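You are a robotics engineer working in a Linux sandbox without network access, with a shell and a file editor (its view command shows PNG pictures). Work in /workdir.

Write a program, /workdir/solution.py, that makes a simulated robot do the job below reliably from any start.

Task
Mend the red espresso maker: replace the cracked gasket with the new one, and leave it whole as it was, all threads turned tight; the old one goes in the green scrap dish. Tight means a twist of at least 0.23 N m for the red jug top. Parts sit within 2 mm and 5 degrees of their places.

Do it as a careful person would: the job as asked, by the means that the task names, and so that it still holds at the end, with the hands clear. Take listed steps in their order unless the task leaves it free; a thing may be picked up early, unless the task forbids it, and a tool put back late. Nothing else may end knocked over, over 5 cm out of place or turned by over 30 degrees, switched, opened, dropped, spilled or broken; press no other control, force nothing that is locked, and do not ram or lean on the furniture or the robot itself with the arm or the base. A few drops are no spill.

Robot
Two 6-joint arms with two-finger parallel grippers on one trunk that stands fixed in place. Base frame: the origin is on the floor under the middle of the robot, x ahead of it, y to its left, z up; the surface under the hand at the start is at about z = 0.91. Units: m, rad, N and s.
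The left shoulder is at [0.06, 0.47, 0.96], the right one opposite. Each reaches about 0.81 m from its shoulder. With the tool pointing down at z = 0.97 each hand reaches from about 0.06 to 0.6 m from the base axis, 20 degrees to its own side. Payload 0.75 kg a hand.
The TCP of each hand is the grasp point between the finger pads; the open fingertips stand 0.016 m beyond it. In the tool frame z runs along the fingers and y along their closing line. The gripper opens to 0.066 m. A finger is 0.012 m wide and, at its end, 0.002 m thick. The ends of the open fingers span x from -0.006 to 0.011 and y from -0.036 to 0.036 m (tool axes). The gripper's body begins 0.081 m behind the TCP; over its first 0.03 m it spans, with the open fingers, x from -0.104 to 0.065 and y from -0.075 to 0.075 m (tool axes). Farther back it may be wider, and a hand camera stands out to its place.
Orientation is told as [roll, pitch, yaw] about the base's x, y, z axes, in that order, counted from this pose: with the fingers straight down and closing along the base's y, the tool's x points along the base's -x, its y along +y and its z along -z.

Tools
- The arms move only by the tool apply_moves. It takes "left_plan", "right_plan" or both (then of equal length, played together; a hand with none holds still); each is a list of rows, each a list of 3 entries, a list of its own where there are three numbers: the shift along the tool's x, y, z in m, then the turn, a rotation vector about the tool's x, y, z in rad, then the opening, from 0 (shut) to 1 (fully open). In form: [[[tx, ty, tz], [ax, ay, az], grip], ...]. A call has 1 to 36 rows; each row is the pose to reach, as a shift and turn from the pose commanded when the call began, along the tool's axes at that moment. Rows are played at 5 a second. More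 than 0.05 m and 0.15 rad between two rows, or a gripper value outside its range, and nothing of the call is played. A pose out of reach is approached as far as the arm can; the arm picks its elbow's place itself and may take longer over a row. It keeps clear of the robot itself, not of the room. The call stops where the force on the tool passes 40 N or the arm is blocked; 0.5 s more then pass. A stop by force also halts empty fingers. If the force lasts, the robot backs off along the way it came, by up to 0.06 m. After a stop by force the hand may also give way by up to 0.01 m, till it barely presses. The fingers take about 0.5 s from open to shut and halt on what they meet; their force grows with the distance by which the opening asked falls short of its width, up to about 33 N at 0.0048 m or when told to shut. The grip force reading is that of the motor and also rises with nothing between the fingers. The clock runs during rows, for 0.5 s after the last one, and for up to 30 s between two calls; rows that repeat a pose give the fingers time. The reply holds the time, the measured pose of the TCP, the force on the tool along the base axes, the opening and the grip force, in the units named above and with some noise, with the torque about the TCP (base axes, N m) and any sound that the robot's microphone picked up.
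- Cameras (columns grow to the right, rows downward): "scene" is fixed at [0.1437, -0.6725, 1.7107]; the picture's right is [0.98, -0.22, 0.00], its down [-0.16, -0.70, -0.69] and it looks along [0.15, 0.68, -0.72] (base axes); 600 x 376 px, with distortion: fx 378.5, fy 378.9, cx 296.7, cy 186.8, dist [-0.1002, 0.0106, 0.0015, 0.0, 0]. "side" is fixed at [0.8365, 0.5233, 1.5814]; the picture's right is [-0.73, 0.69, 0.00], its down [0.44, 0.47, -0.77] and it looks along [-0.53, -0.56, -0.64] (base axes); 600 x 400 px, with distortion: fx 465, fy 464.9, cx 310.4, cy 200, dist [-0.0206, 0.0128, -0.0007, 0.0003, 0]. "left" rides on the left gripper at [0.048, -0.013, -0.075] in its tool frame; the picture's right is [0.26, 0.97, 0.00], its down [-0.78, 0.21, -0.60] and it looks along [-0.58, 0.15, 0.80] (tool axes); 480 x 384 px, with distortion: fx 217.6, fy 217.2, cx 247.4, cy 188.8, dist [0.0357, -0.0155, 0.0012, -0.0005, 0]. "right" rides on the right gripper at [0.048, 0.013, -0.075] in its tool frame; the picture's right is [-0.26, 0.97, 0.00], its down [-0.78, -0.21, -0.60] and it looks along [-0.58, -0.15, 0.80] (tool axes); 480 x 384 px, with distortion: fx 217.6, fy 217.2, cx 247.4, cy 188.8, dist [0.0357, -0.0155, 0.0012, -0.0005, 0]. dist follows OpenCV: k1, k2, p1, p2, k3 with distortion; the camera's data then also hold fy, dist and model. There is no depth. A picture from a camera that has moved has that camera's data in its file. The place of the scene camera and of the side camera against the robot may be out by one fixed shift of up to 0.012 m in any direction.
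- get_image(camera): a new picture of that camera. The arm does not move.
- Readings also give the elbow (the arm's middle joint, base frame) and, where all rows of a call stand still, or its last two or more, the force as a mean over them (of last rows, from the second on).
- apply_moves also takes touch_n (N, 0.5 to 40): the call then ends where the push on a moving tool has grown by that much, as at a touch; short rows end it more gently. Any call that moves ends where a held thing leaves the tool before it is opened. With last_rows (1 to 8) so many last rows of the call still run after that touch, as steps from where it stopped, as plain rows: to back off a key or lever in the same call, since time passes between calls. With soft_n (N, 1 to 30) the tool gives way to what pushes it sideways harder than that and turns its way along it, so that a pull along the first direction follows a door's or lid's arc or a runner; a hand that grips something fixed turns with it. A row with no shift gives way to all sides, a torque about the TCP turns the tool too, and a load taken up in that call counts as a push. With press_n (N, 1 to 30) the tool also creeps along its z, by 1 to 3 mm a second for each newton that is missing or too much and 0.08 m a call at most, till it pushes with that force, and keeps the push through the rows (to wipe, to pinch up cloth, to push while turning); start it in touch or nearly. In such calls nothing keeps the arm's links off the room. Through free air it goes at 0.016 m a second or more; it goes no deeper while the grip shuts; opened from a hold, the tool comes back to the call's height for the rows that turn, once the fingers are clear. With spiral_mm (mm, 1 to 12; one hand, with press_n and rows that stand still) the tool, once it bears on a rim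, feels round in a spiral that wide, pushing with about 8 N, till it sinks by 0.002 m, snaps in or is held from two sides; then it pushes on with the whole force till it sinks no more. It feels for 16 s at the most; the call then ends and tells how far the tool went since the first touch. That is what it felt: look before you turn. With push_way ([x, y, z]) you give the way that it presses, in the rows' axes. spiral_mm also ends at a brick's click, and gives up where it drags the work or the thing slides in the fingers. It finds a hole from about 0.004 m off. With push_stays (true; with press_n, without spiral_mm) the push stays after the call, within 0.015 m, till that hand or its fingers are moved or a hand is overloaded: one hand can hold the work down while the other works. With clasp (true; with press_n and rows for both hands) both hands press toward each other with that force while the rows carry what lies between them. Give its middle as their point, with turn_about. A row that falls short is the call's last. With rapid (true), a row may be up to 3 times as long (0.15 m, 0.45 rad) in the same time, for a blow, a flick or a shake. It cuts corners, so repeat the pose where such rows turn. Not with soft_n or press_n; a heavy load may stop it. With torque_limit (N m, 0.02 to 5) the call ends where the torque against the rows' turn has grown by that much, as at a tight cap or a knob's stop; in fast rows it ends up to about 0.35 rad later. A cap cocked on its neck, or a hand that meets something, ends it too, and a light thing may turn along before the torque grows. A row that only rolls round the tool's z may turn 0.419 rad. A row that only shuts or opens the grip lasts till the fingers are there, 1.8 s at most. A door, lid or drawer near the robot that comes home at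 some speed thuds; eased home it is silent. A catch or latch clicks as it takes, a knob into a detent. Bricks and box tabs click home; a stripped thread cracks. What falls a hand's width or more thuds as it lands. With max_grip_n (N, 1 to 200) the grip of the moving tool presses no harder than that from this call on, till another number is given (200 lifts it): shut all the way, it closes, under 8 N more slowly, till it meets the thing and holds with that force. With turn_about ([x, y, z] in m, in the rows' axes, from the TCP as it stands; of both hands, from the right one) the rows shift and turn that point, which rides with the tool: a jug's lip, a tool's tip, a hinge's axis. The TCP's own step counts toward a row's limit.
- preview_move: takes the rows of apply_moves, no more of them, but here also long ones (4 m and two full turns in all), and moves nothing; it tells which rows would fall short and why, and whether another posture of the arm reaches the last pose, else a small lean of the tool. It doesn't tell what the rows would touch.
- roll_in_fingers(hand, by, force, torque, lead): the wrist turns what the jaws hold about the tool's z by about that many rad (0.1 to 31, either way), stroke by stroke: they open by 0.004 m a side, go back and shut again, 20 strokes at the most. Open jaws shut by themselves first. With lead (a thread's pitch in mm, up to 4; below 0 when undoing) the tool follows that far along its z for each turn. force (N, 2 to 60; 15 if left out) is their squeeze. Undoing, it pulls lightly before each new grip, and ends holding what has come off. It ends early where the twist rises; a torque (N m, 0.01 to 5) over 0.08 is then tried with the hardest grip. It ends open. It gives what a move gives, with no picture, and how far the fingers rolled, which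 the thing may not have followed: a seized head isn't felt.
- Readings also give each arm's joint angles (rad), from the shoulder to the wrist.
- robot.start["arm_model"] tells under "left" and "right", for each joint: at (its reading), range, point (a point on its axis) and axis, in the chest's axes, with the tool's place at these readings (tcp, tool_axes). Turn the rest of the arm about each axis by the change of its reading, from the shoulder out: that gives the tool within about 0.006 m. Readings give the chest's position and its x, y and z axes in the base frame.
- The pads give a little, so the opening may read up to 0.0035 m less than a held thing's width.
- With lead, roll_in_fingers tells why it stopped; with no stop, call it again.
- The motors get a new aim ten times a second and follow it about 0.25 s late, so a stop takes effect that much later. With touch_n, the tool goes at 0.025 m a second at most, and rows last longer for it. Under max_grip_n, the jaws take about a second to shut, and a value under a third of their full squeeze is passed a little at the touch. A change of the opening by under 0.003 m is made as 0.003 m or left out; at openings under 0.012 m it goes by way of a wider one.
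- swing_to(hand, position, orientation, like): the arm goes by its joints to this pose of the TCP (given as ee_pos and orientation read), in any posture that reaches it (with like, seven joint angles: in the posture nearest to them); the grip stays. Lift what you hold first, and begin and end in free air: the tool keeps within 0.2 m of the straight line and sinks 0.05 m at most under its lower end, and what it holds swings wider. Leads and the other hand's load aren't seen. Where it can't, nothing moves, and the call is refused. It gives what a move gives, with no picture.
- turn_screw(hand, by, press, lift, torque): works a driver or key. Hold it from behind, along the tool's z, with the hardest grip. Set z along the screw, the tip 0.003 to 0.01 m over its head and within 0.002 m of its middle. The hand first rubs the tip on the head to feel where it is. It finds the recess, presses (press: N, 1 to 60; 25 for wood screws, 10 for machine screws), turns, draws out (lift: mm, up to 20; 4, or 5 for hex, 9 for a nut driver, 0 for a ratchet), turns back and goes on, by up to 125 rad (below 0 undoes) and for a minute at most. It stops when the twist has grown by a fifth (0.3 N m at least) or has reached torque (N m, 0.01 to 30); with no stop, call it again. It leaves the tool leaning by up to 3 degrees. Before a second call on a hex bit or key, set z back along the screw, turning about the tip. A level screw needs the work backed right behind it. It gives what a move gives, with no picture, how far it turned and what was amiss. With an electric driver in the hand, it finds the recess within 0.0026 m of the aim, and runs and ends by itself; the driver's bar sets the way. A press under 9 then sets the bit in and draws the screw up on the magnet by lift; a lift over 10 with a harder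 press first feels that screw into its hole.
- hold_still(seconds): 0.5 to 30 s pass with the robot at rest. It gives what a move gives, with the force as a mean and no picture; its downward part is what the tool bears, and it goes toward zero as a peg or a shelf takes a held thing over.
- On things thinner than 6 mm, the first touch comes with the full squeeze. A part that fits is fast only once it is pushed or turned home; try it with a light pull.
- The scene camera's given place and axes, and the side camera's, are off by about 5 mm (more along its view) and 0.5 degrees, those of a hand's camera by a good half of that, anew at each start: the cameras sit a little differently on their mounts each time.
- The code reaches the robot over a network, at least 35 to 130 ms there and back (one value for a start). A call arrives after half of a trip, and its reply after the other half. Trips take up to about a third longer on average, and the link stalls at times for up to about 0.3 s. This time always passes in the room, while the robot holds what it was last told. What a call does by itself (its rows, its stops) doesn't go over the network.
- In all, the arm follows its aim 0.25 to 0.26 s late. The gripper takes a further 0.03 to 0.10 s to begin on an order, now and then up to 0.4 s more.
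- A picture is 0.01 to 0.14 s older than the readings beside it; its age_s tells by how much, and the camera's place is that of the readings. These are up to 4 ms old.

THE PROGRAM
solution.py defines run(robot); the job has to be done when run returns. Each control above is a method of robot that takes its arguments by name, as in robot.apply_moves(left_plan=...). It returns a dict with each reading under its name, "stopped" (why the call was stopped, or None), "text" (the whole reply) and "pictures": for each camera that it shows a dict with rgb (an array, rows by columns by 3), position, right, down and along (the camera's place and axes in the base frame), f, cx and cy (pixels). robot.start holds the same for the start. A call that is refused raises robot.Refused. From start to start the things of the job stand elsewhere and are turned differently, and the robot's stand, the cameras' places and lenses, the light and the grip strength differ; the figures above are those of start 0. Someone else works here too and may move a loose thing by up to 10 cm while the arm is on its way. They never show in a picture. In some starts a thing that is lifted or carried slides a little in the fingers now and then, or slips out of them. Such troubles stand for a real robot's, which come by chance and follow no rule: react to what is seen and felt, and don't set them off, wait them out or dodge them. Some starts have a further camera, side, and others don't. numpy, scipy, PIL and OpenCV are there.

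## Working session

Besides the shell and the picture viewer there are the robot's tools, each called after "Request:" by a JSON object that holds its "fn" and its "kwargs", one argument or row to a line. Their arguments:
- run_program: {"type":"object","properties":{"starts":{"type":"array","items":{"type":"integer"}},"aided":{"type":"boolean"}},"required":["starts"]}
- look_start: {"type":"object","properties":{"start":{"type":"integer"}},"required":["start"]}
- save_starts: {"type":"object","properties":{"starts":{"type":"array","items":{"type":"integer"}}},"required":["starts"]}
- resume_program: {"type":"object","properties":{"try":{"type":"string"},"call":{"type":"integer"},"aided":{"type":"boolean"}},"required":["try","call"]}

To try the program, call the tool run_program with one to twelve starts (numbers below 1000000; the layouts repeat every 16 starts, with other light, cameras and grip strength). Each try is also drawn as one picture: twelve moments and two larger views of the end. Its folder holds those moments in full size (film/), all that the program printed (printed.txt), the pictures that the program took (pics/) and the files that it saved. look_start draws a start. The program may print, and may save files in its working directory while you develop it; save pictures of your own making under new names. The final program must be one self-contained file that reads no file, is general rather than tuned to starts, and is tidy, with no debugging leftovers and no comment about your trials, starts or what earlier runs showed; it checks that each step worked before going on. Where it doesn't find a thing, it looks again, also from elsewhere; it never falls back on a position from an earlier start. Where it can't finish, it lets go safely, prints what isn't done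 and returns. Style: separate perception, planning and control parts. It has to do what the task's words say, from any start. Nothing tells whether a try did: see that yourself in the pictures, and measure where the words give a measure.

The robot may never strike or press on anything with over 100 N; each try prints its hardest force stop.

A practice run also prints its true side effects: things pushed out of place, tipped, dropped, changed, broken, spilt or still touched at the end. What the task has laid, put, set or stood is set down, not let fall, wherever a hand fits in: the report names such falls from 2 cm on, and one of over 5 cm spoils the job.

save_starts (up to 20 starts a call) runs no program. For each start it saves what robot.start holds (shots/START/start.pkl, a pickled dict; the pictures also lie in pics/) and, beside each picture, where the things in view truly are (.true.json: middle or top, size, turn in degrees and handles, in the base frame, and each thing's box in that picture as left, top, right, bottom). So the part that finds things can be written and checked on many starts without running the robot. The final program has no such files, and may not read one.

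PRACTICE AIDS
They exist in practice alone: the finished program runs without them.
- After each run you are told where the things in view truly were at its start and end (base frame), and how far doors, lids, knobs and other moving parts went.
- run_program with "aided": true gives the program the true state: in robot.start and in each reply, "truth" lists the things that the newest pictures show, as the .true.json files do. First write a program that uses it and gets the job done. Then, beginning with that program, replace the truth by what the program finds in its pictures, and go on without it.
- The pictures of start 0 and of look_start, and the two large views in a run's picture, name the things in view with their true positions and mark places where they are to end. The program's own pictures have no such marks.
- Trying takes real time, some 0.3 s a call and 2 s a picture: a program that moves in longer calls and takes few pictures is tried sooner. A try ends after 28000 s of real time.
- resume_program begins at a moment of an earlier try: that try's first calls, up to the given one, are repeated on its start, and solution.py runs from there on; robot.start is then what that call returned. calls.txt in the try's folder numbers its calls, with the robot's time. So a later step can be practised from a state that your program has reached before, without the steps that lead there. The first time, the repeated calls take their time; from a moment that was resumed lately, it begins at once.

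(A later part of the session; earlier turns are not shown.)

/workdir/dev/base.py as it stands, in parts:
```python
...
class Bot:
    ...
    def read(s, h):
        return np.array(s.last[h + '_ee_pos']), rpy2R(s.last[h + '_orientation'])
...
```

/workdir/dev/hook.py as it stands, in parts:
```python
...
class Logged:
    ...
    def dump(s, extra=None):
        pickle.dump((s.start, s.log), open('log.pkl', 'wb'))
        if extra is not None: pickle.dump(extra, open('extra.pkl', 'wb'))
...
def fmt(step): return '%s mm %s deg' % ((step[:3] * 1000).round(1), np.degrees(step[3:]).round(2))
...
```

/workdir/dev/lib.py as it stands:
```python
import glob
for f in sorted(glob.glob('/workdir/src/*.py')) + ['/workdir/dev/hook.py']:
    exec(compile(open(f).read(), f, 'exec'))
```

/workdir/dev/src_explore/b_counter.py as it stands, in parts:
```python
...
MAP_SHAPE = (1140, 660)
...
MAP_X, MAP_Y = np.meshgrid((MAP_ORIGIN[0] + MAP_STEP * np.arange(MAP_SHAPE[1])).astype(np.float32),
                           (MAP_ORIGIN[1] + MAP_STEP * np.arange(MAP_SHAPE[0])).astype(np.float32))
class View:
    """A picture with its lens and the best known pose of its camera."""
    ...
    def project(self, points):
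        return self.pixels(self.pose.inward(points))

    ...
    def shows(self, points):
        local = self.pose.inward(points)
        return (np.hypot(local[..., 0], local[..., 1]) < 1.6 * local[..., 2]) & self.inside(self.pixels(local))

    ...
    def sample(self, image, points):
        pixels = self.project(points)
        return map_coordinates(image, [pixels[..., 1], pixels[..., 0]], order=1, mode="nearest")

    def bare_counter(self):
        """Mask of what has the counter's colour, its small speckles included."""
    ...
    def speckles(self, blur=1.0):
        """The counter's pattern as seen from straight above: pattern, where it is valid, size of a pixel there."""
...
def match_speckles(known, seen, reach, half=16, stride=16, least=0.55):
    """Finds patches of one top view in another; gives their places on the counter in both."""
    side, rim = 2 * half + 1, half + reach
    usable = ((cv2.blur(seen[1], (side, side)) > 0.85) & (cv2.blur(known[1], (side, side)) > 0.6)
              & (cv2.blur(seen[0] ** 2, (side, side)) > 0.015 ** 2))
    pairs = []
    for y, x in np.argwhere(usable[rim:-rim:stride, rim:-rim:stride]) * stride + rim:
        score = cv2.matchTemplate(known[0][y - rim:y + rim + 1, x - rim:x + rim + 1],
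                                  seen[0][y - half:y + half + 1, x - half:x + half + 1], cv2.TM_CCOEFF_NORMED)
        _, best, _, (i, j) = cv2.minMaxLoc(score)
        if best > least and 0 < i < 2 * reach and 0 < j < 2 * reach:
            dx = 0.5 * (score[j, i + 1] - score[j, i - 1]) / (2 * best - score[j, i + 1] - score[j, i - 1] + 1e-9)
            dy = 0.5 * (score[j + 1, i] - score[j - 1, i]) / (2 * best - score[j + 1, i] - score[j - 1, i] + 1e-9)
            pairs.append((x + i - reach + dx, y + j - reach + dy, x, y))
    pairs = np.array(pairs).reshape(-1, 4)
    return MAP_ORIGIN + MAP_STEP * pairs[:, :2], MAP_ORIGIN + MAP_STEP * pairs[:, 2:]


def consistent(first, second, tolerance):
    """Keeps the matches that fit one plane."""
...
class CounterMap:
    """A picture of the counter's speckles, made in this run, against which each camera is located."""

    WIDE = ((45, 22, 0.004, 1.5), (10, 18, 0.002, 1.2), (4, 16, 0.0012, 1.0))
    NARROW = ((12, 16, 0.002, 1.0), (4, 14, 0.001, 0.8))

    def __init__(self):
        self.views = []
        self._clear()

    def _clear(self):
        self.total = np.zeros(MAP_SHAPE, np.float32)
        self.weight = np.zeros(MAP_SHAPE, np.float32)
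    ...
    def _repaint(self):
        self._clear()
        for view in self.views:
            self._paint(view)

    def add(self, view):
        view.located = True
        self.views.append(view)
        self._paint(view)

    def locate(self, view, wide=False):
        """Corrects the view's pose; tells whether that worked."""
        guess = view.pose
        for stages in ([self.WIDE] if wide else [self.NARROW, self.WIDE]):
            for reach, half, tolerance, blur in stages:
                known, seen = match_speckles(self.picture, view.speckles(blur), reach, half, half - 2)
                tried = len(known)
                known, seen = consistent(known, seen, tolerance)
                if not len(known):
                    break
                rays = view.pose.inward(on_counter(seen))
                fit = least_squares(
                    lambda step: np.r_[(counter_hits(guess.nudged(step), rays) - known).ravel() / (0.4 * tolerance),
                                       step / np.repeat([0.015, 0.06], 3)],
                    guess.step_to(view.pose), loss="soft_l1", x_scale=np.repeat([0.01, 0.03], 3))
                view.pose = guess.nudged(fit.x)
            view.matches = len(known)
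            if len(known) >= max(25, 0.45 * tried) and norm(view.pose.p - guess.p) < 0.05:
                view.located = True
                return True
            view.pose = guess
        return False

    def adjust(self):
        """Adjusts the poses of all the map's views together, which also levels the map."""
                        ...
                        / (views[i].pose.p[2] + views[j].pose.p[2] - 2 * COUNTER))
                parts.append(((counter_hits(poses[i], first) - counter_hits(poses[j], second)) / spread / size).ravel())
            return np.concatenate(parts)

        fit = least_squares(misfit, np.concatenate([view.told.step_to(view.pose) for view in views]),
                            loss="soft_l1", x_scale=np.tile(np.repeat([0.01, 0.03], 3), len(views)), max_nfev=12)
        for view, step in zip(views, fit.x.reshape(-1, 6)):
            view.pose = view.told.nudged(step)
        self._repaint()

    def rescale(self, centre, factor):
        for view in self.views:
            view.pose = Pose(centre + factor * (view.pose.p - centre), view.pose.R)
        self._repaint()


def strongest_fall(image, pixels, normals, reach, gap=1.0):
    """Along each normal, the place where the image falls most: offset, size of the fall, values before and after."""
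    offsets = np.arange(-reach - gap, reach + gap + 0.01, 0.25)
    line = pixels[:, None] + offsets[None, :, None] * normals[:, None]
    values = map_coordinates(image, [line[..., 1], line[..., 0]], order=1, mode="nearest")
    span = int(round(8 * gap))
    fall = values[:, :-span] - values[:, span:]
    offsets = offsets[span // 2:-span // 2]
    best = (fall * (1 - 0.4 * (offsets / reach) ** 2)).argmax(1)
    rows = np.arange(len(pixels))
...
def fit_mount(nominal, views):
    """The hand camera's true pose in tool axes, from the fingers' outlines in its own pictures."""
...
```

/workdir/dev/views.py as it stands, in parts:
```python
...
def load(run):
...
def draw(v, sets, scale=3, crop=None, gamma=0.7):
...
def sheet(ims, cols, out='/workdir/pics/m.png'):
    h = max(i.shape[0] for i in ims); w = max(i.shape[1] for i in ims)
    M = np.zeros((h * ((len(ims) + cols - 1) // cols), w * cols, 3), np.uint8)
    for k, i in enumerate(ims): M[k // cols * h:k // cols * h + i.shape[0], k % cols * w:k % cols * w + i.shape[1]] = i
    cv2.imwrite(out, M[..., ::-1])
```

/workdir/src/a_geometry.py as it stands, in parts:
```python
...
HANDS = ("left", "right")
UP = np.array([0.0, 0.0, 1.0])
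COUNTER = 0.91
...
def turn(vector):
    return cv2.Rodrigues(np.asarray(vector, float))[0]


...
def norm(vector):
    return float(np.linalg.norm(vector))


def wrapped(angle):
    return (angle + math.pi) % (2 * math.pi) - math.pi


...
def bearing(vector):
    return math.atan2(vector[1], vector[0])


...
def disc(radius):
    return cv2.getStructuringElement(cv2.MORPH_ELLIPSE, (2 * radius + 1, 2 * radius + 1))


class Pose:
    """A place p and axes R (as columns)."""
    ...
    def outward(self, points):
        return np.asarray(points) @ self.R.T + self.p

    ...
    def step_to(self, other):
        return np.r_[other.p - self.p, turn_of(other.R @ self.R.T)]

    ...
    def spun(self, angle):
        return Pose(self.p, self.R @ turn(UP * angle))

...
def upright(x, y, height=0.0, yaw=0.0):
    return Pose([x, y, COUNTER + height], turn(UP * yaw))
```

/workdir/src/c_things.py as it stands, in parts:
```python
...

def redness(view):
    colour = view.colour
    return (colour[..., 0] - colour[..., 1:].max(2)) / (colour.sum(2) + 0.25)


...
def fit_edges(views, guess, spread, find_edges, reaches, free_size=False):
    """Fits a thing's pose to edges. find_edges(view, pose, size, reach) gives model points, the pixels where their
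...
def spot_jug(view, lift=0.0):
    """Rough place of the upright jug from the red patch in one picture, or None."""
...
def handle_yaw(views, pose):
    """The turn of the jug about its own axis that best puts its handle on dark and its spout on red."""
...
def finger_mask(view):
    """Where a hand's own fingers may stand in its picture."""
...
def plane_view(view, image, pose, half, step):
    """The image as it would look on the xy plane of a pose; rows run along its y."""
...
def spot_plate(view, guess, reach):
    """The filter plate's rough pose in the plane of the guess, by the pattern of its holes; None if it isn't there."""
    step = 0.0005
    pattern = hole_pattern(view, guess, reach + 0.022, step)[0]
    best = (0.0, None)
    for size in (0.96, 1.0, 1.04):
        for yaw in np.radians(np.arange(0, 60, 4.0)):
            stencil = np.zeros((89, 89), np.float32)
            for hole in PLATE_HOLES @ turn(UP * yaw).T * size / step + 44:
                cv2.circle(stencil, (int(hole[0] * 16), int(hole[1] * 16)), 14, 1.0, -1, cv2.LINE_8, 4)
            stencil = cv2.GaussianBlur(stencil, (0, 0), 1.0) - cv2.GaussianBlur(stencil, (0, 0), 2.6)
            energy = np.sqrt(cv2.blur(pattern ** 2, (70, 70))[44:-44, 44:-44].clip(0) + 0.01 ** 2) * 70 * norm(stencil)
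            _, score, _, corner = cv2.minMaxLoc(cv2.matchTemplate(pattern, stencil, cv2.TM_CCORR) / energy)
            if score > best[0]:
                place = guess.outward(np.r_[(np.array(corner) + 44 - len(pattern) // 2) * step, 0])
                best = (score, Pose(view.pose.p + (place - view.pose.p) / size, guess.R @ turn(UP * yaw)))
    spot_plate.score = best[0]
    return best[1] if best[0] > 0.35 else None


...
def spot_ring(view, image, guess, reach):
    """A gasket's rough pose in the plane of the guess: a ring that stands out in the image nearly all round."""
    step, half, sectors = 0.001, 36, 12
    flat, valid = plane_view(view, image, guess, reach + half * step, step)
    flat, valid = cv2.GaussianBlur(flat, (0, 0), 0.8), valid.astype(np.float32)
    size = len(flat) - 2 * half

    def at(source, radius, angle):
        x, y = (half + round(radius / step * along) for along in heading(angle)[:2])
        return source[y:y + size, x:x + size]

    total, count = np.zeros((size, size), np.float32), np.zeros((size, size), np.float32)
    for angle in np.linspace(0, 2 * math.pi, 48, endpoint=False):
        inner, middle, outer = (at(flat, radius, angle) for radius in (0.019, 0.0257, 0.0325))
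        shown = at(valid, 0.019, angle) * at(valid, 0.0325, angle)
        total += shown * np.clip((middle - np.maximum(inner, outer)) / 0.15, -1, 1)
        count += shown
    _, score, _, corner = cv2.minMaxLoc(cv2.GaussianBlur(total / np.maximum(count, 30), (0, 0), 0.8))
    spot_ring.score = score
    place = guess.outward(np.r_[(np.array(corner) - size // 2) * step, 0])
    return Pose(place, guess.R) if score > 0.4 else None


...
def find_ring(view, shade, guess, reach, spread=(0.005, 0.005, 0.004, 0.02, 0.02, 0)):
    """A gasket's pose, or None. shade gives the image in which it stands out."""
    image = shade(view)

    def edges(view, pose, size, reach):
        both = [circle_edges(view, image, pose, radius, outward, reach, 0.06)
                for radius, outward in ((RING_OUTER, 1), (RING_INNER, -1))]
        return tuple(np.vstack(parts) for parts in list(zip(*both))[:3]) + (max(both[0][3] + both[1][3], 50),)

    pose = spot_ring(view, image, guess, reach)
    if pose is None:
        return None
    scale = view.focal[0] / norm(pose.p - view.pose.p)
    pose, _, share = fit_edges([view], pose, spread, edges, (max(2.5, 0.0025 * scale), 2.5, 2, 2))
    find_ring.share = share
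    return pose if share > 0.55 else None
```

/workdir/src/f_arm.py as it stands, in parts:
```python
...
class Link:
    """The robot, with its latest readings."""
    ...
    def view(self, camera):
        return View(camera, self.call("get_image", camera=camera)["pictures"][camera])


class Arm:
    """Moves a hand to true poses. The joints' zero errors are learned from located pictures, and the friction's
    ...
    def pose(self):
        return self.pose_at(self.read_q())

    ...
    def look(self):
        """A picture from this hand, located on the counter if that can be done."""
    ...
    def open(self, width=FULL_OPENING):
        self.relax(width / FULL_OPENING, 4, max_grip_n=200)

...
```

```bash
cd /workdir; ls runs | tail -9; cat dev/v1.py
```

```text
028_start7
029_start10
029_start11
029_start12
029_start13
029_start14
029_start15
029_start8
029_start9
import sys
from PIL import Image
import numpy as np, cv2
# v1.py cols scale  file:cx:cy:half ...
cols, scale = int(sys.argv[1]), float(sys.argv[2]); ims = []
for a in sys.argv[3:]:
    f, cx, cy, h = a.split(':'); cx, cy, h = int(cx), int(cy), int(h)
    im = Image.open(f).convert('RGB').crop((cx - h, cy - h, cx + h, cy + h)).resize((int(2 * h * scale),) * 2, Image.BICUBIC)
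    ims.append((255 * (np.array(im) / 255.) ** 0.8).astype(np.uint8))
h = max(i.shape[0] for i in ims); M = np.zeros((h * ((len(ims) + cols - 1) // cols), h * cols, 3), np.uint8)
for k, i in enumerate(ims): M[k // cols * h:k // cols * h + i.shape[0], k % cols * h:k % cols * h + i.shape[1]] = i
cv2.imwrite('/workdir/pics/m.png', M[..., ::-1])
```

```bash
cd /workdir; cat > dev/s1.py <<'E'
exec(open('/workdir/dev/views.py').read())
vs = load('029_start14')
ims=[draw(v,[],1) for v in vs]
sheet(ims,3)
cm=CounterMap(); cm.add(vs[0])
for v in vs[1:4]:
    v.pose=v.told
    for reach,half in ((45,22),(70,22)):
        k,s=match_speckles(cm.picture,v.speckles(1.5),reach,half,half-2); k2,s2=consistent(k,s,0.004)
        print(reach,len(k),len(k2), (k2-s2).mean(0) if len(k2) else None, np.abs(k2-s2).max(0) if len(k2) else None)
E
python3 dev/s1.py
```

```text
45 111 14 [0.0068 0.0301] [0.0355 0.0348]
70 187 81 [-0.0005  0.063 ] [0.0048 0.0695]
45 74 15 [ 0.0054 -0.0301] [0.0246 0.0408]
70 126 59 [0.0075 0.0574] [0.0135 0.0693]
45 89 14 [0.0193 0.0248] [0.0269 0.0307]
70 177 125 [-0.0209  0.0605] [0.0366 0.0695]
```

View /workdir/pics/m.png

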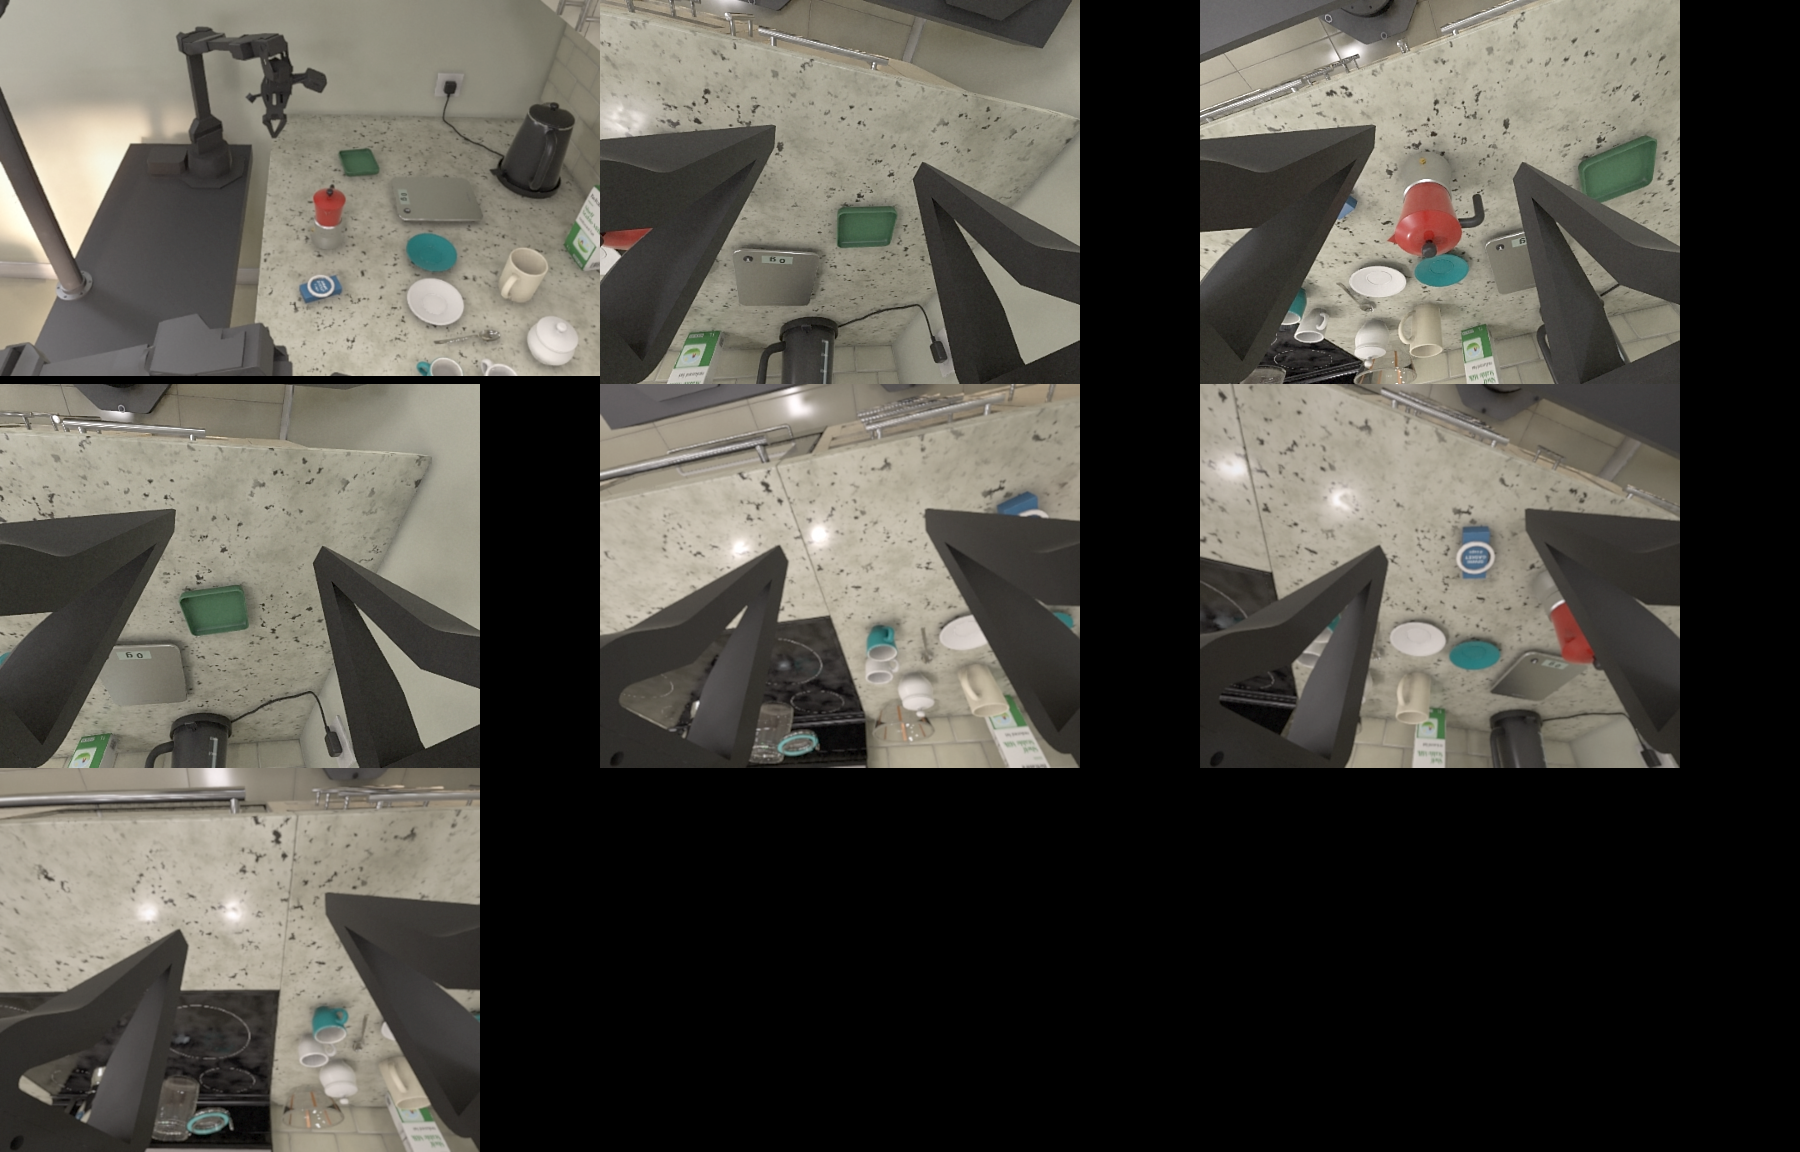

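```bash
cd /workdir; python3 - <<'E'
import re
p='src/b_counter.py'; s=open(p).read()
s=s.replace('''    side, rim = 2 * half + 1, half + reach
    usable = ((cv2.blur(seen[1], (side, side)) > 0.85) & (cv2.blur(known[1], (side, side)) > 0.6)
              & (cv2.blur(seen[0] ** 2, (side, side)) > 0.015 ** 2))
    pairs = []
    for y, x in np.argwhere(usable[rim:-rim:stride, rim:-rim:stride]) * stride + rim:
        score = cv2.matchTemplate(known[0][y - rim:y + rim + 1, x - rim:x + rim + 1],
''','''    side = 2 * half + 1
    usable = ((cv2.blur(seen[1], (side, side)) > 0.85) & (cv2.blur(known[1], (side, side)) > 0.6)
              & (cv2.blur(seen[0] ** 2, (side, side)) > 0.015 ** 2))
    padded, pairs = np.pad(known[0], reach), []
    for y, x in np.argwhere(usable[half:-half:stride, half:-half:stride]) * stride + half:
        score = cv2.matchTemplate(padded[y - half:y + half + 2 * reach + 1, x - half:x + half + 2 * reach + 1],
''')
s=s.replace('''    WIDE = ((45, 22, 0.004, 1.5), (10, 18, 0.002, 1.2), (4, 16, 0.0012, 1.0))
''','''    # Stages of a search: reach and half the patch's side in map steps, tolerance in m, blur.
    WIDEST = ((110, 26, 0.005, 2.0), (20, 20, 0.003, 1.4), (4, 16, 0.0012, 1.0))
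    WIDE = ((45, 22, 0.004, 1.5), (10, 18, 0.002, 1.2), (4, 16, 0.0012, 1.0))
''')
s=s.replace("([self.WIDE] if wide else [self.NARROW, self.WIDE])","([self.WIDEST, self.WIDE] if wide else [self.NARROW, self.WIDE])")
s=s.replace("            view.matches = len(known)\n","")
s=s.replace("norm(view.pose.p - guess.p) < 0.05:","norm(view.pose.p - guess.p) < (0.08 if wide else 0.03):")
s=s.replace('''        self._repaint()


def strongest_fall''','''        self._repaint()

    def bare(self):
        """Mask of the map where views from different places show the same speckles, so that nothing stands there."""
        tops = [view.speckles(1.5) for view in self.views]
        best = np.zeros(MAP_SHAPE, np.float32)
        for i, (first, first_valid, _) in enumerate(tops):
            for j, (second, second_valid, _) in enumerate(tops[:i]):
                both = first_valid * second_valid
                share, product, one, two = (cv2.blur(image * both, (21, 21))
                                            for image in (both, first * second, first ** 2, second ** 2))
                likeness = product / np.sqrt((one.clip(0) + 1e-5) * (two.clip(0) + 1e-5))
                best = np.maximum(best, likeness * both * (share > 0.6))
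        return cv2.morphologyEx((best > 0.75).astype(np.uint8), cv2.MORPH_OPEN, disc(4))


def strongest_fall''')
open(p,'w').write(s)
E
cat > dev/s2.py <<'E'
exec(open('/workdir/dev/views.py').read())
import sys
def offline(s):
    run=('028' if s<8 else '029')+'_start%d'%s
    d='/workdir/runs/'+run
    start, log = pickle.load(open(d + '/log.pkl', 'rb'))
    class Rb: pass
    Rb.start=start; link=Link(Rb); cm=CounterMap(); arms={h:Arm(link,h,cm) for h in HANDS}
    cm.add(View('scene',start['pictures']['scene']))
    for n,k,r in log:
        if n=='get_image':
            link.view=lambda cam: View(cam,r['pictures'][cam])
            v=arms[k['camera']].look()
            if v.located: cm.add(v)
            else: print('not located',s,k)
        else: link.readings=r
    for h,arm in arms.items():
        mine=[v for v in cm.views if v.camera==h]
        arm.mount=fit_mount(arm.nominal_mount,mine)
        for v in mine: v.mount=arm.mount
    cm.adjust()
    truth={}
    for t in start['truth']+[t for n,k,r in log for t in r.get('truth') or []]: truth[t['name']]=t
    return start,cm,arms,truth
if __name__=='__main__':
    for s in map(int,sys.argv[1:]):
        t=time.time(); start,cm,arms,truth=offline(s)
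        pickle.dump((start,[(v.camera,v.rgb,v.focal,v.centre,v.distortion,v.told.p,v.told.R,v.pose.p,v.pose.R,getattr(v,'opening',None),getattr(v,'q',None),getattr(v,'mount',Pose([0,0,0])).__dict__) for v in cm.views],truth),open('/workdir/dev/surv%d.pkl'%s,'wb'))
        print(s,len(cm.views),round(time.time()-t,1),[fmt(a.nominal_mount.step_to(a.mount)) for a in arms.values()])
E
python3 dev/s2.py 0 1 2 3 4 5 6 7 & python3 dev/s2.py 8 9 10 11 12 13 14 15; wait
```

```text
0 7 8.2 ['[ 0.5 -4.   2.8] mm [-0.38  0.01 -0.22] deg', '[ 4.4  0.  -5. ] mm [ 0.09 -0.1  -0.01] deg']
1 7 8.0 ['[ 0.1 -0.4 -2.5] mm [-0.18 -0.04  0.1 ] deg', '[ 1.8 -0.5  2.3] mm [-0.23  0.13  0.24] deg']
2 7 8.9 ['[-5.2  2.3  3.8] mm [-0.37  0.1  -0.1 ] deg', '[-1.5  0.9  4.2] mm [-0.19  0.02 -0.  ] deg']
3 7 8.3 ['[ 0.2 -1.1 -4.4] mm [-0.39  0.21 -0.12] deg', '[ 2.8  1.8 -4.5] mm [ 0.28 -0.06  0.28] deg']
4 7 8.9 ['[ 1.1 -1.4 -0.8] mm [-0.35  0.06 -0.25] deg', '[ 5.9  0.4 -2.8] mm [-0.06 -0.09  0.3 ] deg']
5 7 10.6 ['[ 3.2  1.1 -6.5] mm [-0.17 -0.33 -0.09] deg', '[-1.6  1.1  1.9] mm [-0.08 -0.21  0.22] deg']
6 7 8.5 ['[-1.4  2.8  1.3] mm [-0.21  0.22 -0.16] deg', '[ 6.6  1.7 -5.6] mm [-0.12  0.01  0.39] deg']
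7 7 8.1 ['[ 1.6 -0.9  1.9] mm [ 0.1   0.01 -0.32] deg', '[ 2.7 -0.4  3. ] mm [ 0.13 -0.17  0.49] deg']
8 7 8.4 ['[ 1.1 -0.5  2.6] mm [-0.19  0.26 -0.57] deg', '[0.4 0.4 4.9] mm [-0.03  0.06  0.21] deg']
9 7 7.7 ['[ 0.4 -1.2 -1.1] mm [-0.31  0.23 -0.  ] deg', '[ 3.4  3.1 -6.3] mm [-0.16  0.05  0.22] deg']
10 7 8.2 ['[-1.   1.5 -4.2] mm [-0.29 -0.28 -0.07] deg', '[-0.5  2.2 -2.9] mm [-0.1  -0.24  0.27] deg']
11 7 8.5 ['[ 2.9  1.4 -1. ] mm [0.05 0.16 0.09] deg', '[0.  0.4 0.7] mm [-0.17  0.25  0.49] deg']
12 7 8.8 ['[ 3.4 -0.8 -2.6] mm [-0.01  0.06  0.13] deg', '[-4.5 -2.8  2.4] mm [ 0.48 -0.06  0.01] deg']
13 7 10.4 ['[-2.1  1.   4.3] mm [-0.   -0.17  0.06] deg', '[5.4 2.9 1.4] mm [0.19 0.07 0.22] deg']
14 7 9.3 ['[-0.2 -1.3  2.9] mm [-0.79  0.01 -0.44] deg', '[ 1.3 -1.8  1.2] mm [ 0.04 -0.14  0.08] deg']
15 7 8.9 ['[ 1.2 -1.9 -3. ] mm [-0.03 -0.1  -0.21] deg', '[0.4 1.4 0.3] mm [ 0.11 -0.5   0.18] deg']
```

```bash
cd /workdir; cat > dev/sv.py <<'E'
exec(open('/workdir/dev/views.py').read())
def surv(s):
    start,vs,truth=pickle.load(open('/workdir/dev/surv%d.pkl'%s,'rb')); cm=CounterMap()
    for cam,rgb,f,c,d,tp,tR,p,R,o,q,m in vs:
        v=View(cam,dict(rgb=rgb,f=f[0],fy=f[1],cx=c[0],cy=c[1],dist=d,position=tp,right=tR[:,0],down=tR[:,1],along=tR[:,2]))
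        v.pose=Pose(p,R); v.opening=o; v.q=q; v.mount=Pose(m['p'],m['R']); v.located=True; cm.views.append(v)
    return start,cm,truth
def topview(v):
    P=np.stack([MAP_X,MAP_Y,np.full_like(MAP_X,COUNTER)],-1); px=v.project(P).astype(np.float32)
    return cv2.remap(v.rgb,px[...,0],px[...,1],cv2.INTER_LINEAR)
E
cat > dev/s3.py <<'E'
exec(open('/workdir/dev/sv.py').read())
ims=[]
for s in (0,2,3,5,6,9,11,12):
    start,cm,truth=surv(s); t=time.time(); b=cm.bare(); print(time.time()-t)
    im=topview(cm.views[0]); im[b>0]=im[b>0]*[0.6,1,0.6]
    ims.append(cv2.resize(im[::-1],None,fx=0.6,fy=0.6,interpolation=cv2.INTER_AREA))
sheet(ims,4)
E
python3 dev/s3.py
```

```text
0.7190761566162109
0.5725150108337402
0.6287996768951416
0.6051764488220215
0.5467255115509033
0.5488548278808594
0.6172397136688232
0.6228439807891846
```

View /workdir/pics/m.png

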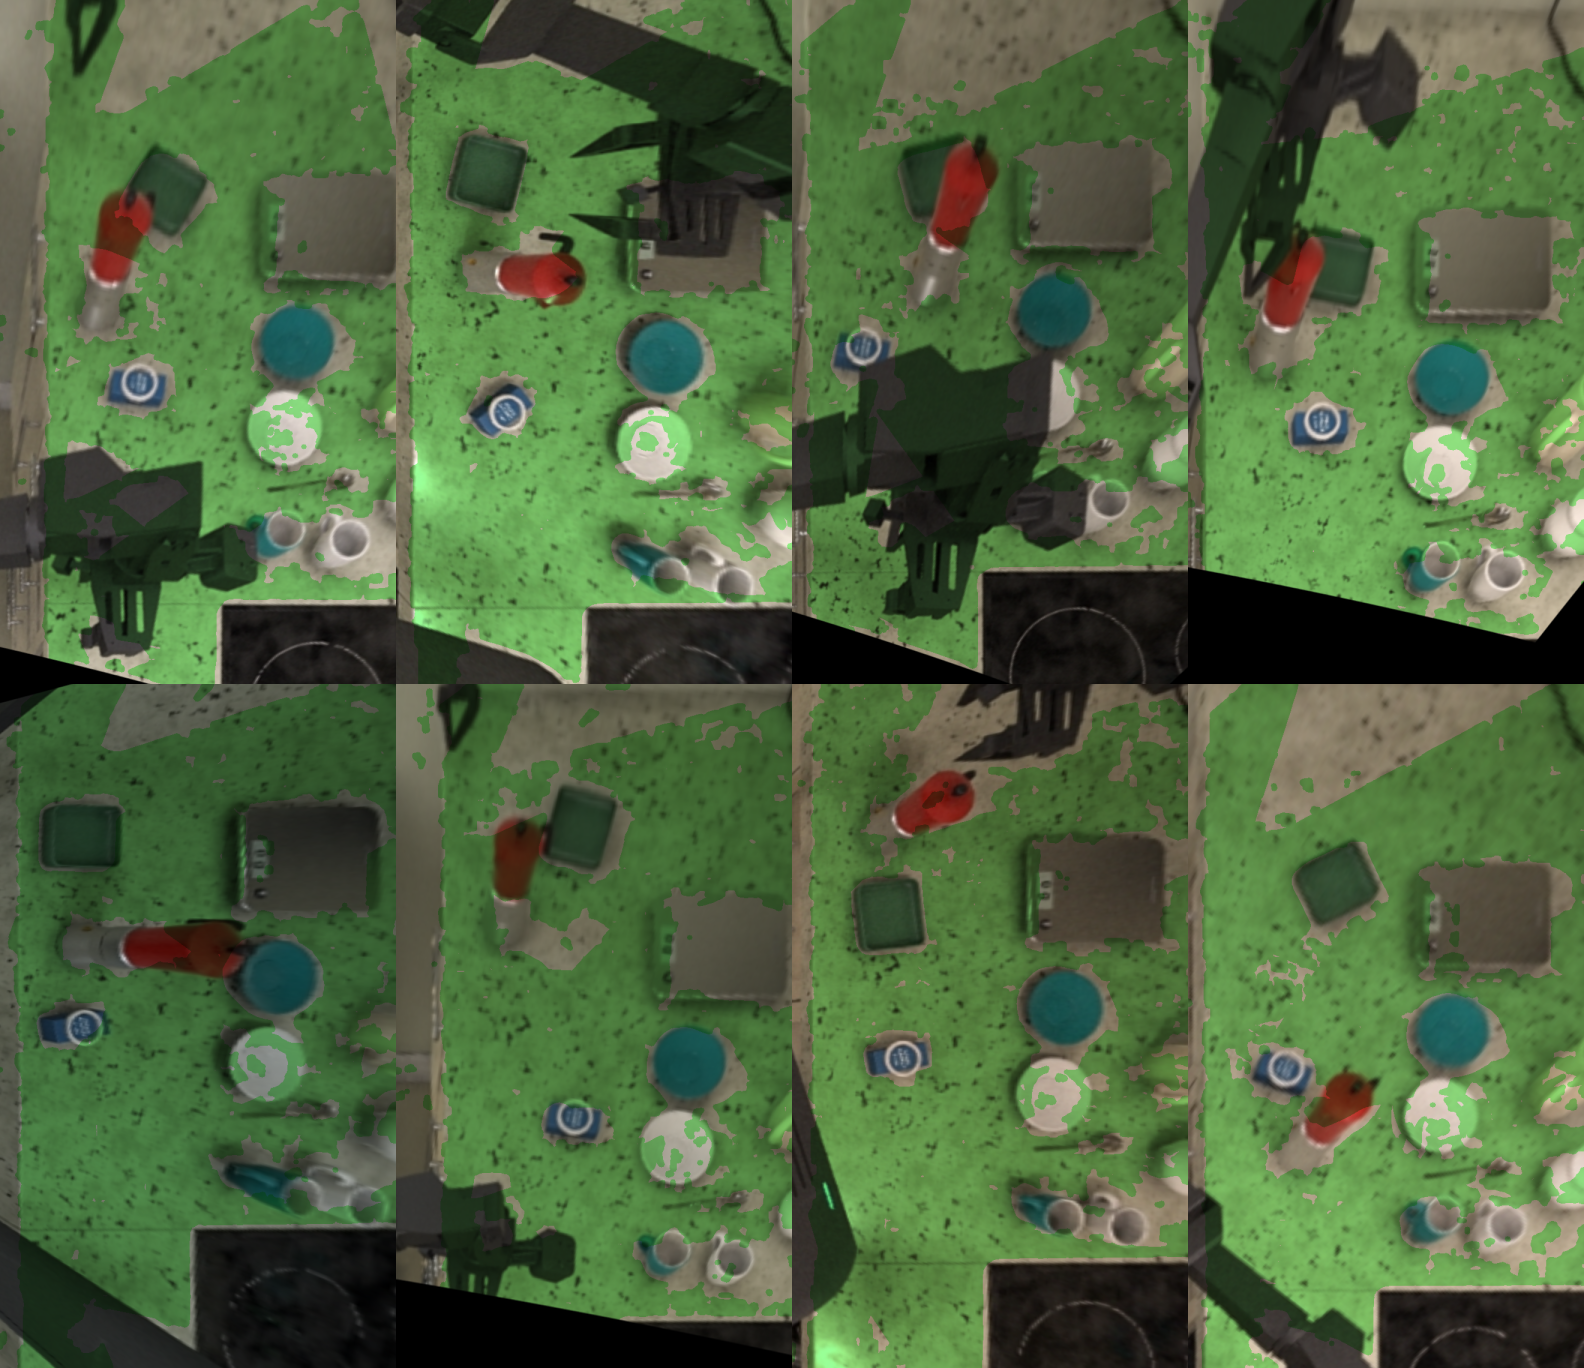

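```bash
cd /workdir; python3 - <<'E'
p='src/b_counter.py'; s=open(p).read()
s=s.replace('''        tops = [view.speckles(1.5) for view in self.views]
        best = np.zeros(MAP_SHAPE, np.float32)
        for i, (first, first_valid, _) in enumerate(tops):
            for j, (second, second_valid, _) in enumerate(tops[:i]):
''','''        tops, best = [], np.zeros(MAP_SHAPE, np.float32)
        for view in self.views:
            pattern, valid, _ = view.speckles(1.5)
            white = cv2.dilate((view.colour.min(2) > 1.2).astype(np.uint8), disc(3))
            pixels = view.project(np.dstack([MAP_X, MAP_Y, np.full_like(MAP_X, COUNTER)])).astype(np.float32)
            tops.append((pattern, valid * (cv2.remap(white, pixels, None, cv2.INTER_NEAREST) == 0)))
        for i, (first, first_valid) in enumerate(tops):
            for second, second_valid in tops[:i]:
''')
s=s.replace('''        return cv2.morphologyEx((best > 0.75).astype(np.uint8), cv2.MORPH_OPEN, disc(4))
''','''        bare = cv2.morphologyEx((best > 0.75).astype(np.uint8), cv2.MORPH_OPEN, disc(4))
        return cv2.morphologyEx(bare, cv2.MORPH_CLOSE, disc(10))
''')
open(p,'w').write(s)
p='src/c_things.py'; s=open(p).read()
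s=s.replace('''def redness(view):
    colour = view.colour
    return (colour[..., 0] - colour[..., 1:].max(2)) / (colour.sum(2) + 0.25)
''','''def purity(view, channel):
    """By how much one of red, green and blue outweighs the two others."""
    colour = view.colour
    return (colour[..., channel] - np.delete(colour, channel, 2).max(2)) / (colour.sum(2) + 0.25)


def redness(view):
    return purity(view, 0)
''')
s=s.replace("    spot_plate.score = best[0]\n","").replace("    spot_ring.score = score\n","").replace("    find_ring.share = share\n","")
s+='''

# Coloured blocks: colour channel, length, width, height.
BLOCKS = {"dish": (1, 0.110, 0.100, 0.018), "box": (2, 0.038, 0.085, 0.020)}


def find_block(views, name):
    """The pose of the green dish or the blue box, anywhere on the counter; None if it isn't seen."""
    channel, length, width, height = BLOCKS[name]
    step, plane = 0.003, upright(0.45, 0.05, 0.7 * height)
    votes = 0.0
    for view in views:
        share = np.clip(purity(view, channel) / 0.03 - 0.7, 0, 1)
        votes = votes + np.stack([np.multiply(*plane_view(view, image.astype(np.float32), plane, 0.6, step))
                                  for image in (share, view.bare_counter())])
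    x, y = np.meshgrid(*[np.arange(-32, 33) * step] * 2)
    coloured, bare = votes / np.maximum(votes.sum(0), 1)
    best = (0.3, None)
    for yaw in np.radians(np.arange(0, 180, 6)):
        along, across = x * math.cos(yaw) + y * math.sin(yaw), y * math.cos(yaw) - x * math.sin(yaw)
        beyond = np.maximum(np.abs(along) - length / 2, np.abs(across) - width / 2)
        inner, rim = ((part / part.sum()).astype(np.float32) for part in (beyond < 0, (beyond > 0.002) & (beyond < 0.015)))
        score = cv2.filter2D(coloured, -1, inner - rim) - 0.5 * cv2.filter2D(bare, -1, inner)
        score[:, round((0.6 + 0.72 - plane.p[0]) / step):] = 0
        _, value, _, corner = cv2.minMaxLoc(score)
        if value > best[0]:
            best = (value, upright(*(plane.p[:2] + np.array(corner) * step - 0.6), 0, yaw))
    find_block.score = best[0]
    return best[1]


# The boiler's frame lies in its foot, with x where the handle points when the jug is tight. The valve is on its y.
VALVE = np.array([0.0, 0.0365, 0.025])


def valve_yaw(view, boiler):
    """The boiler turned so that its brass valve is where the view shows it, or None."""
    colour = view.colour
    brass = (colour[..., :2].min(2) - colour[..., 2]) / (colour.sum(2) + 0.25) * (finger_mask(view) == 0)
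    angles = np.radians(np.arange(0, 360, 0.5))
    patch = VALVE + np.array([[x, y, z] for x in (-0.002, 0, 0.002) for y in (-0.001, 0.001) for z in (-0.002, 0, 0.002)])
    points = boiler.outward(np.array([patch @ turn(UP * angle).T for angle in angles]))
    facing = np.cos(angles + boiler.yaw + math.pi / 2 - bearing(view.pose.p - boiler.p)) > 0.3
    score = (view.sample(brass, points) * view.shows(points)).mean(1) * facing
    valve_yaw.score = score.max()
    if score.max() < 0.03:
        return None
    offsets = wrapped(angles - angles[score.argmax()])
    weight = np.maximum(score - 0.5 * score.max(), 0) * (np.abs(offsets) < 0.25)
    return boiler.spun(angles[score.argmax()] + weight @ offsets / weight.sum())
'''
open(p,'w').write(s)
E
cat > dev/s4.py <<'E'
exec(open('/workdir/dev/sv.py').read())
import sys
for s in map(int,sys.argv[1:]):
    start,cm,truth=surv(s); hv=[v for v in cm.views if v.camera in HANDS]
    t=time.time(); out=[]
    for name,tn in (('dish','green scrap dish'),('box','new gasket')):
        for vs in (cm.views,cm.views[:1]):
            p=find_block(vs,name); T=truth[tn]
            out.append('%s %.2f %s %s'%(name,find_block.score,p and ((p.p[:2]-T['centre'][:2])*1000).round(0), p and round((math.degrees(p.yaw)-T['yaw']+45)%90-45)))
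    print(s,' | '.join(out),round(time.time()-t,1))
    js=[spot_jug(v) for v in cm.views]; j=[x for x in js if x][0]
    T=truth['two-cup boiler']
    jug,size,share=fit_edges(hv,j,[.03,.03,0,0,0,0],jug_edges,(25,15,8,4,3),True)
    cm.rescale(jug.p,1/size)
    jug=handle_yaw(hv,jug)
    vv=[]
    for v in hv:
        b=valve_yaw(v,jug); vv.append('%.2f/%s'%(valve_yaw.score,b and round(math.degrees(wrapped(b.yaw-jug.yaw)),1)))
    print('   spots',[x and ((x.p[:2]-T['centre'][:2])*1000).round(0).tolist() for x in js]); print('   jug',((jug.p[:2]-T['centre'][:2])*1000).round(1),round(size,4),round(share,2),round(math.degrees(wrapped(jug.yaw-math.radians(T['yaw']+180)))),vv)
E
python3 dev/s4.py 0 1 2 3 4 5 6 7 > /tmp/a.txt & python3 dev/s4.py 8 9 10 11 12 13 14 15 > /tmp/b.txt; wait; cat /tmp/a.txt /tmp/b.txt
```

```text
0 dish 0.83 [1. 9.] 2 | dish 0.77 [4. 9.] -4 | box 0.62 [5. 7.] -6 | box 0.64 [ 2. 13.] 0 3.0
   spots [[2.0, 5.0], None, [3.0, 8.0], None, None, None, None]
   jug [1.8 7.4] 1.0052 0.34 0 ['0.00/None', '0.12/-0.4', '0.00/None', '0.00/None', '0.00/None', '0.00/None']
1 dish 0.85 [-6. -4.] 4 | dish 0.81 [-6. -7.] -2 | box 0.65 [-2. -1.] -11 | box 0.67 [-2.  5.] 1 2.8
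   spots [[-4.0, -6.0], None, [2.0, -2.0], None, None, None, None]
   jug [-2.9 -2.1] 0.9852 0.38 -1 ['0.00/None', '0.09/-1.6', '0.00/None', '0.00/None', '0.01/None', '0.00/None']
2 dish 0.88 [-1.  2.] 3 | dish 0.89 [-4.  2.] -3 | box 0.56 [ 1. -3.] -2 | box 0.74 [ 1. -6.] -2 2.7
   spots [[-2.0, -1.0], [7.0, 11.0], [-4.0, -6.0], None, None, None, None]
   jug [-1.1 -1. ] 1.001 0.4 0 ['0.09/-3.2', '0.12/-0.3', '0.00/None', '0.00/None', '0.00/None', '0.00/None']
3 dish 0.87 [-4.  2.] -3 | dish 0.56 [-13.  -4.] 3 | box 0.67 [-1.  6.] -1 | box 0.69 [-1.  9.] -1 2.6
   spots [[-5.0, -5.0], [-4.0, 9.0], [-8.0, -9.0], None, None, [8.0, -16.0], None]
   jug [-1.5  3.2] 0.9873 0.53 -1 ['0.12/2.5', '0.12/4.0', '0.00/None', '0.00/None', '0.00/None', '0.00/None']
4 dish 0.92 [ 0. -2.] 2 | dish 0.91 [ 0. -2.] 2 | box 0.67 [-1. -1.] 3 | box 0.76 [ 5. -1.] 3 2.7
   spots [[1.0, -0.0], [4.0, 0.0], [-3.0, 9.0], None, None, None, None]
   jug [ 2.6 -0.7] 0.993 0.45 0 ['0.10/-1.8', '0.12/-1.3', '0.00/None', '0.00/None', '0.00/None', '0.00/None']
5 dish 0.84 [-2. -5.] 0 | dish 0.73 [  4. -11.] 0 | box 0.66 [-0. -5.] 3 | box 0.66 [-0. -2.] -9 2.7
   spots [[0.0, -16.0], None, [2.0, -5.0], None, None, [12.0, -16.0], None]
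   jug [-0.3 -5.4] 0.998 0.42 0 ['0.00/None', '0.12/0.8', '0.00/None', '0.00/None', '0.00/None', '0.00/None']
6 dish 0.84 [3. 1.] -4 | dish 0.78 [0. 4.] -4 | box 0.74 [ 8. -1.] 2 | box 0.75 [-13.  -1.] -4 2.9
   spots [[-2.0, 2.0], [10.0, 13.0], [-1.0, 11.0], None, None, [-15.0, -7.0], None]
   jug [2.7 1.3] 1.0025 0.44 0 ['0.13/0.1', '0.09/6.1', '0.00/None', '0.00/None', '0.00/None', '0.00/None']
7 dish 0.74 [5. 9.] -1 | dish 0.81 [  2. -12.] -1 | box 0.67 [6. 0.] -4 | box 0.75 [6. 9.] -10 3.1
   spots [[3.0, -4.0], [7.0, 9.0], [3.0, -15.0], None, None, None, None]
   jug [3.7 1.3] 1.0038 0.4 0 ['0.01/None', '0.12/-0.4', '0.00/None', '0.00/None', '0.00/None', '0.00/None']
8 dish 0.84 [1. 4.] 1 | dish 0.87 [1. 1.] 1 | box 0.73 [-2.  0.] -3 | box 0.74 [-2.  0.] -3 2.9
   spots [[0.0, 0.0], None, [5.0, -2.0], None, None, None, None]
   jug [0.2 1.4] 1.0022 0.29 1 ['0.00/None', '0.10/-0.6', '0.00/None', '0.00/None', '0.00/None', '0.00/None']
9 dish 0.83 [1. 0.] -2 | dish 0.86 [ 1. -3.] -2 | box 0.65 [-1. -3.] 3 | box 0.72 [ 2. -3.] 3 3.1
   spots [[1.0, -3.0], [2.0, -2.0], [-7.0, 9.0], None, None, None, None]
   jug [ 1.6 -0.7] 1.0008 0.41 -1 ['0.10/2.3', '0.07/9.2', '0.01/None', '0.00/None', '0.00/None', '0.00/None']
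10 dish 0.84 [-4. -2.] 1 | dish 0.87 [-4. -5.] 1 | box 0.65 [-1.  0.] -5 | box 0.66 [-1.  6.] 1 2.9
   spots [[-5.0, -4.0], None, [2.0, -2.0], None, None, [-14.0, 22.0], None]
   jug [-2.3 -1.5] 0.99 0.34 -1 ['0.00/None', '0.12/-1.2', '0.00/None', '0.00/None', '0.00/None', '0.00/None']
11 dish 0.92 [ 5. -1.] -1 | dish 0.92 [ 5. -1.] -1 | box 0.73 [ 6. -2.] -5 | box 0.81 [ 9. -2.] 1 2.9
   spots [[6.0, 1.0], None, None, [9.0, 0.0], None, None, None]
   jug [5.3 1.6] 1.0084 0.37 1 ['0.03/None', '0.01/None', '0.11/-0.6', '0.00/None', '0.00/None', '0.00/None']
12 dish 0.85 [-3. -2.] -2 | dish 0.90 [-3. -2.] -2 | box 0.57 [-3.  1.] 2 | box 0.74 [0. 1.] 2 2.8
   spots [[1.0, 0.0], None, None, None, None, [1.0, -1.0], None]
   jug [-0.5 -0.7] 0.9918 0.34 -1 ['0.00/None', '0.00/None', '0.00/None', '0.00/None', '0.10/1.4', '0.00/None']
13 dish 0.83 [ 0. -2.] 0 | dish 0.87 [ 0. -5.] 0 | box 0.66 [ 4. -3.] -4 | box 0.71 [1. 0.] 2 2.8
   spots [[1.0, -4.0], None, [10.0, -5.0], None, None, None, None]
   jug [ 1.8 -1.7] 0.9986 0.41 0 ['0.14/0.7', '0.12/-0.8', '0.14/-0.0', '0.00/None', '0.00/None', '0.00/None']
14 dish 0.75 [-5.  5.] 3 | dish 0.83 [-5.  5.] 3 | box 0.68 [-3.  2.] -2 | box 0.67 [-3.  2.] -2 2.9
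   spots [[-3.0, -1.0], None, [-1.0, 0.0], None, None, [9.0, -7.0], None]
   jug [-2.6  1.9] 1.0014 0.37 1 ['0.00/None', '0.12/-0.5', '0.00/None', '0.00/None', '0.00/None', '0.00/None']
15 dish 0.89 [-1.  0.] 1 | dish 0.30 None None | box 0.59 [-2. -1.] 0 | box 0.62 [4. 5.] 0 2.9
   spots [[1.0, -7.0], None, [5.0, -2.0], None, None, None, None]
   jug [ 1.7 -3. ] 0.9989 0.39 2 ['0.00/None', '0.11/-2.1', '0.00/None', '0.00/None', '0.00/None', '0.00/None']
```

```bash
cd /workdir; cat > dev/s5.py <<'E'
exec(open('/workdir/dev/sv.py').read())
obs=[]; ims=[]
for s in range(16):
    start,cm,truth=surv(s); hv=[v for v in cm.views if v.camera in HANDS]
    js=[spot_jug(v) for v in cm.views]; j=[x for x in js if x][0]
    hv=[v for v in hv if fit_edges([v],j,[.03,.03,0,0,0,0],jug_edges,(25,15,8,4,3))[2]>0.3]
    T=truth['two-cup boiler']
    jug,size,share=fit_edges(hv,j,[.03,.03,0,0,0,0],jug_edges,(25,15,8,4,3),True)
    for v in cm.views: v.pose=Pose(jug.p+(v.pose.p-jug.p)/size,v.pose.R)
    jug=handle_yaw(hv,jug); print(s,len(hv),round(size,4),round(share,2))
    for v in hv:
        b=valve_yaw(v,jug)
        if b:
            c=v.colour; br=(c[...,:2].min(2)-c[...,2])/(c.sum(2)+0.25); u=v.project(b.outward(VALVE))
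            yy,xx=np.mgrid[:384,:480]; w=np.maximum(br-0.05,0)*(np.hypot(xx-u[0],yy-u[1])<10)
            obs.append((v,jug,np.array([(w*xx).sum(),(w*yy).sum()])/w.sum())); ims.append(draw(v,[(jug.outward(VALVE),(0,255,0))],5,(b.outward(VALVE),90)))
f=least_squares(lambda x:np.concatenate([v.project(j.outward(x))-u for v,j,u in obs]),VALVE,loss='soft_l1'); print(f.x,f.fun.round(1))
sheet(ims,8)
E
python3 dev/s5.py
```

```text
0 2 1.0052 0.72
1 4 0.9852 0.51
2 2 1.0014 0.84
3 4 0.9873 0.74
4 3 0.993 0.76
5 2 0.998 0.81
6 3 1.0025 0.74
7 3 1.0008 0.67
8 1 1.0018 0.86
9 3 1.0008 0.65
10 2 0.9906 0.62
11 2 1.0084 0.74
12 2 0.9912 0.7
13 2 0.9992 0.74
14 2 1.0048 0.73
15 2 0.9933 0.71
[0.0001 0.035  0.025 ] [-0.4 -0.2  0.1 -0.2  1.2 -0.2 -0.3 -0.3  1.1  0.5  0.9  0.4 -0.4  0.3 -0.5  0.4  0.5 -0.4  0.1 -0.2 -0.1  0.1 -0.3 -0.2 -0.5 -0.2  0.4  0.4  0.5  0.5  0.1  0.5  0.1 -0.8 -0.1  0.5  0.1  0.3 -0.5
  0.4 -0.2 -0.3 -1.   0.2]
```

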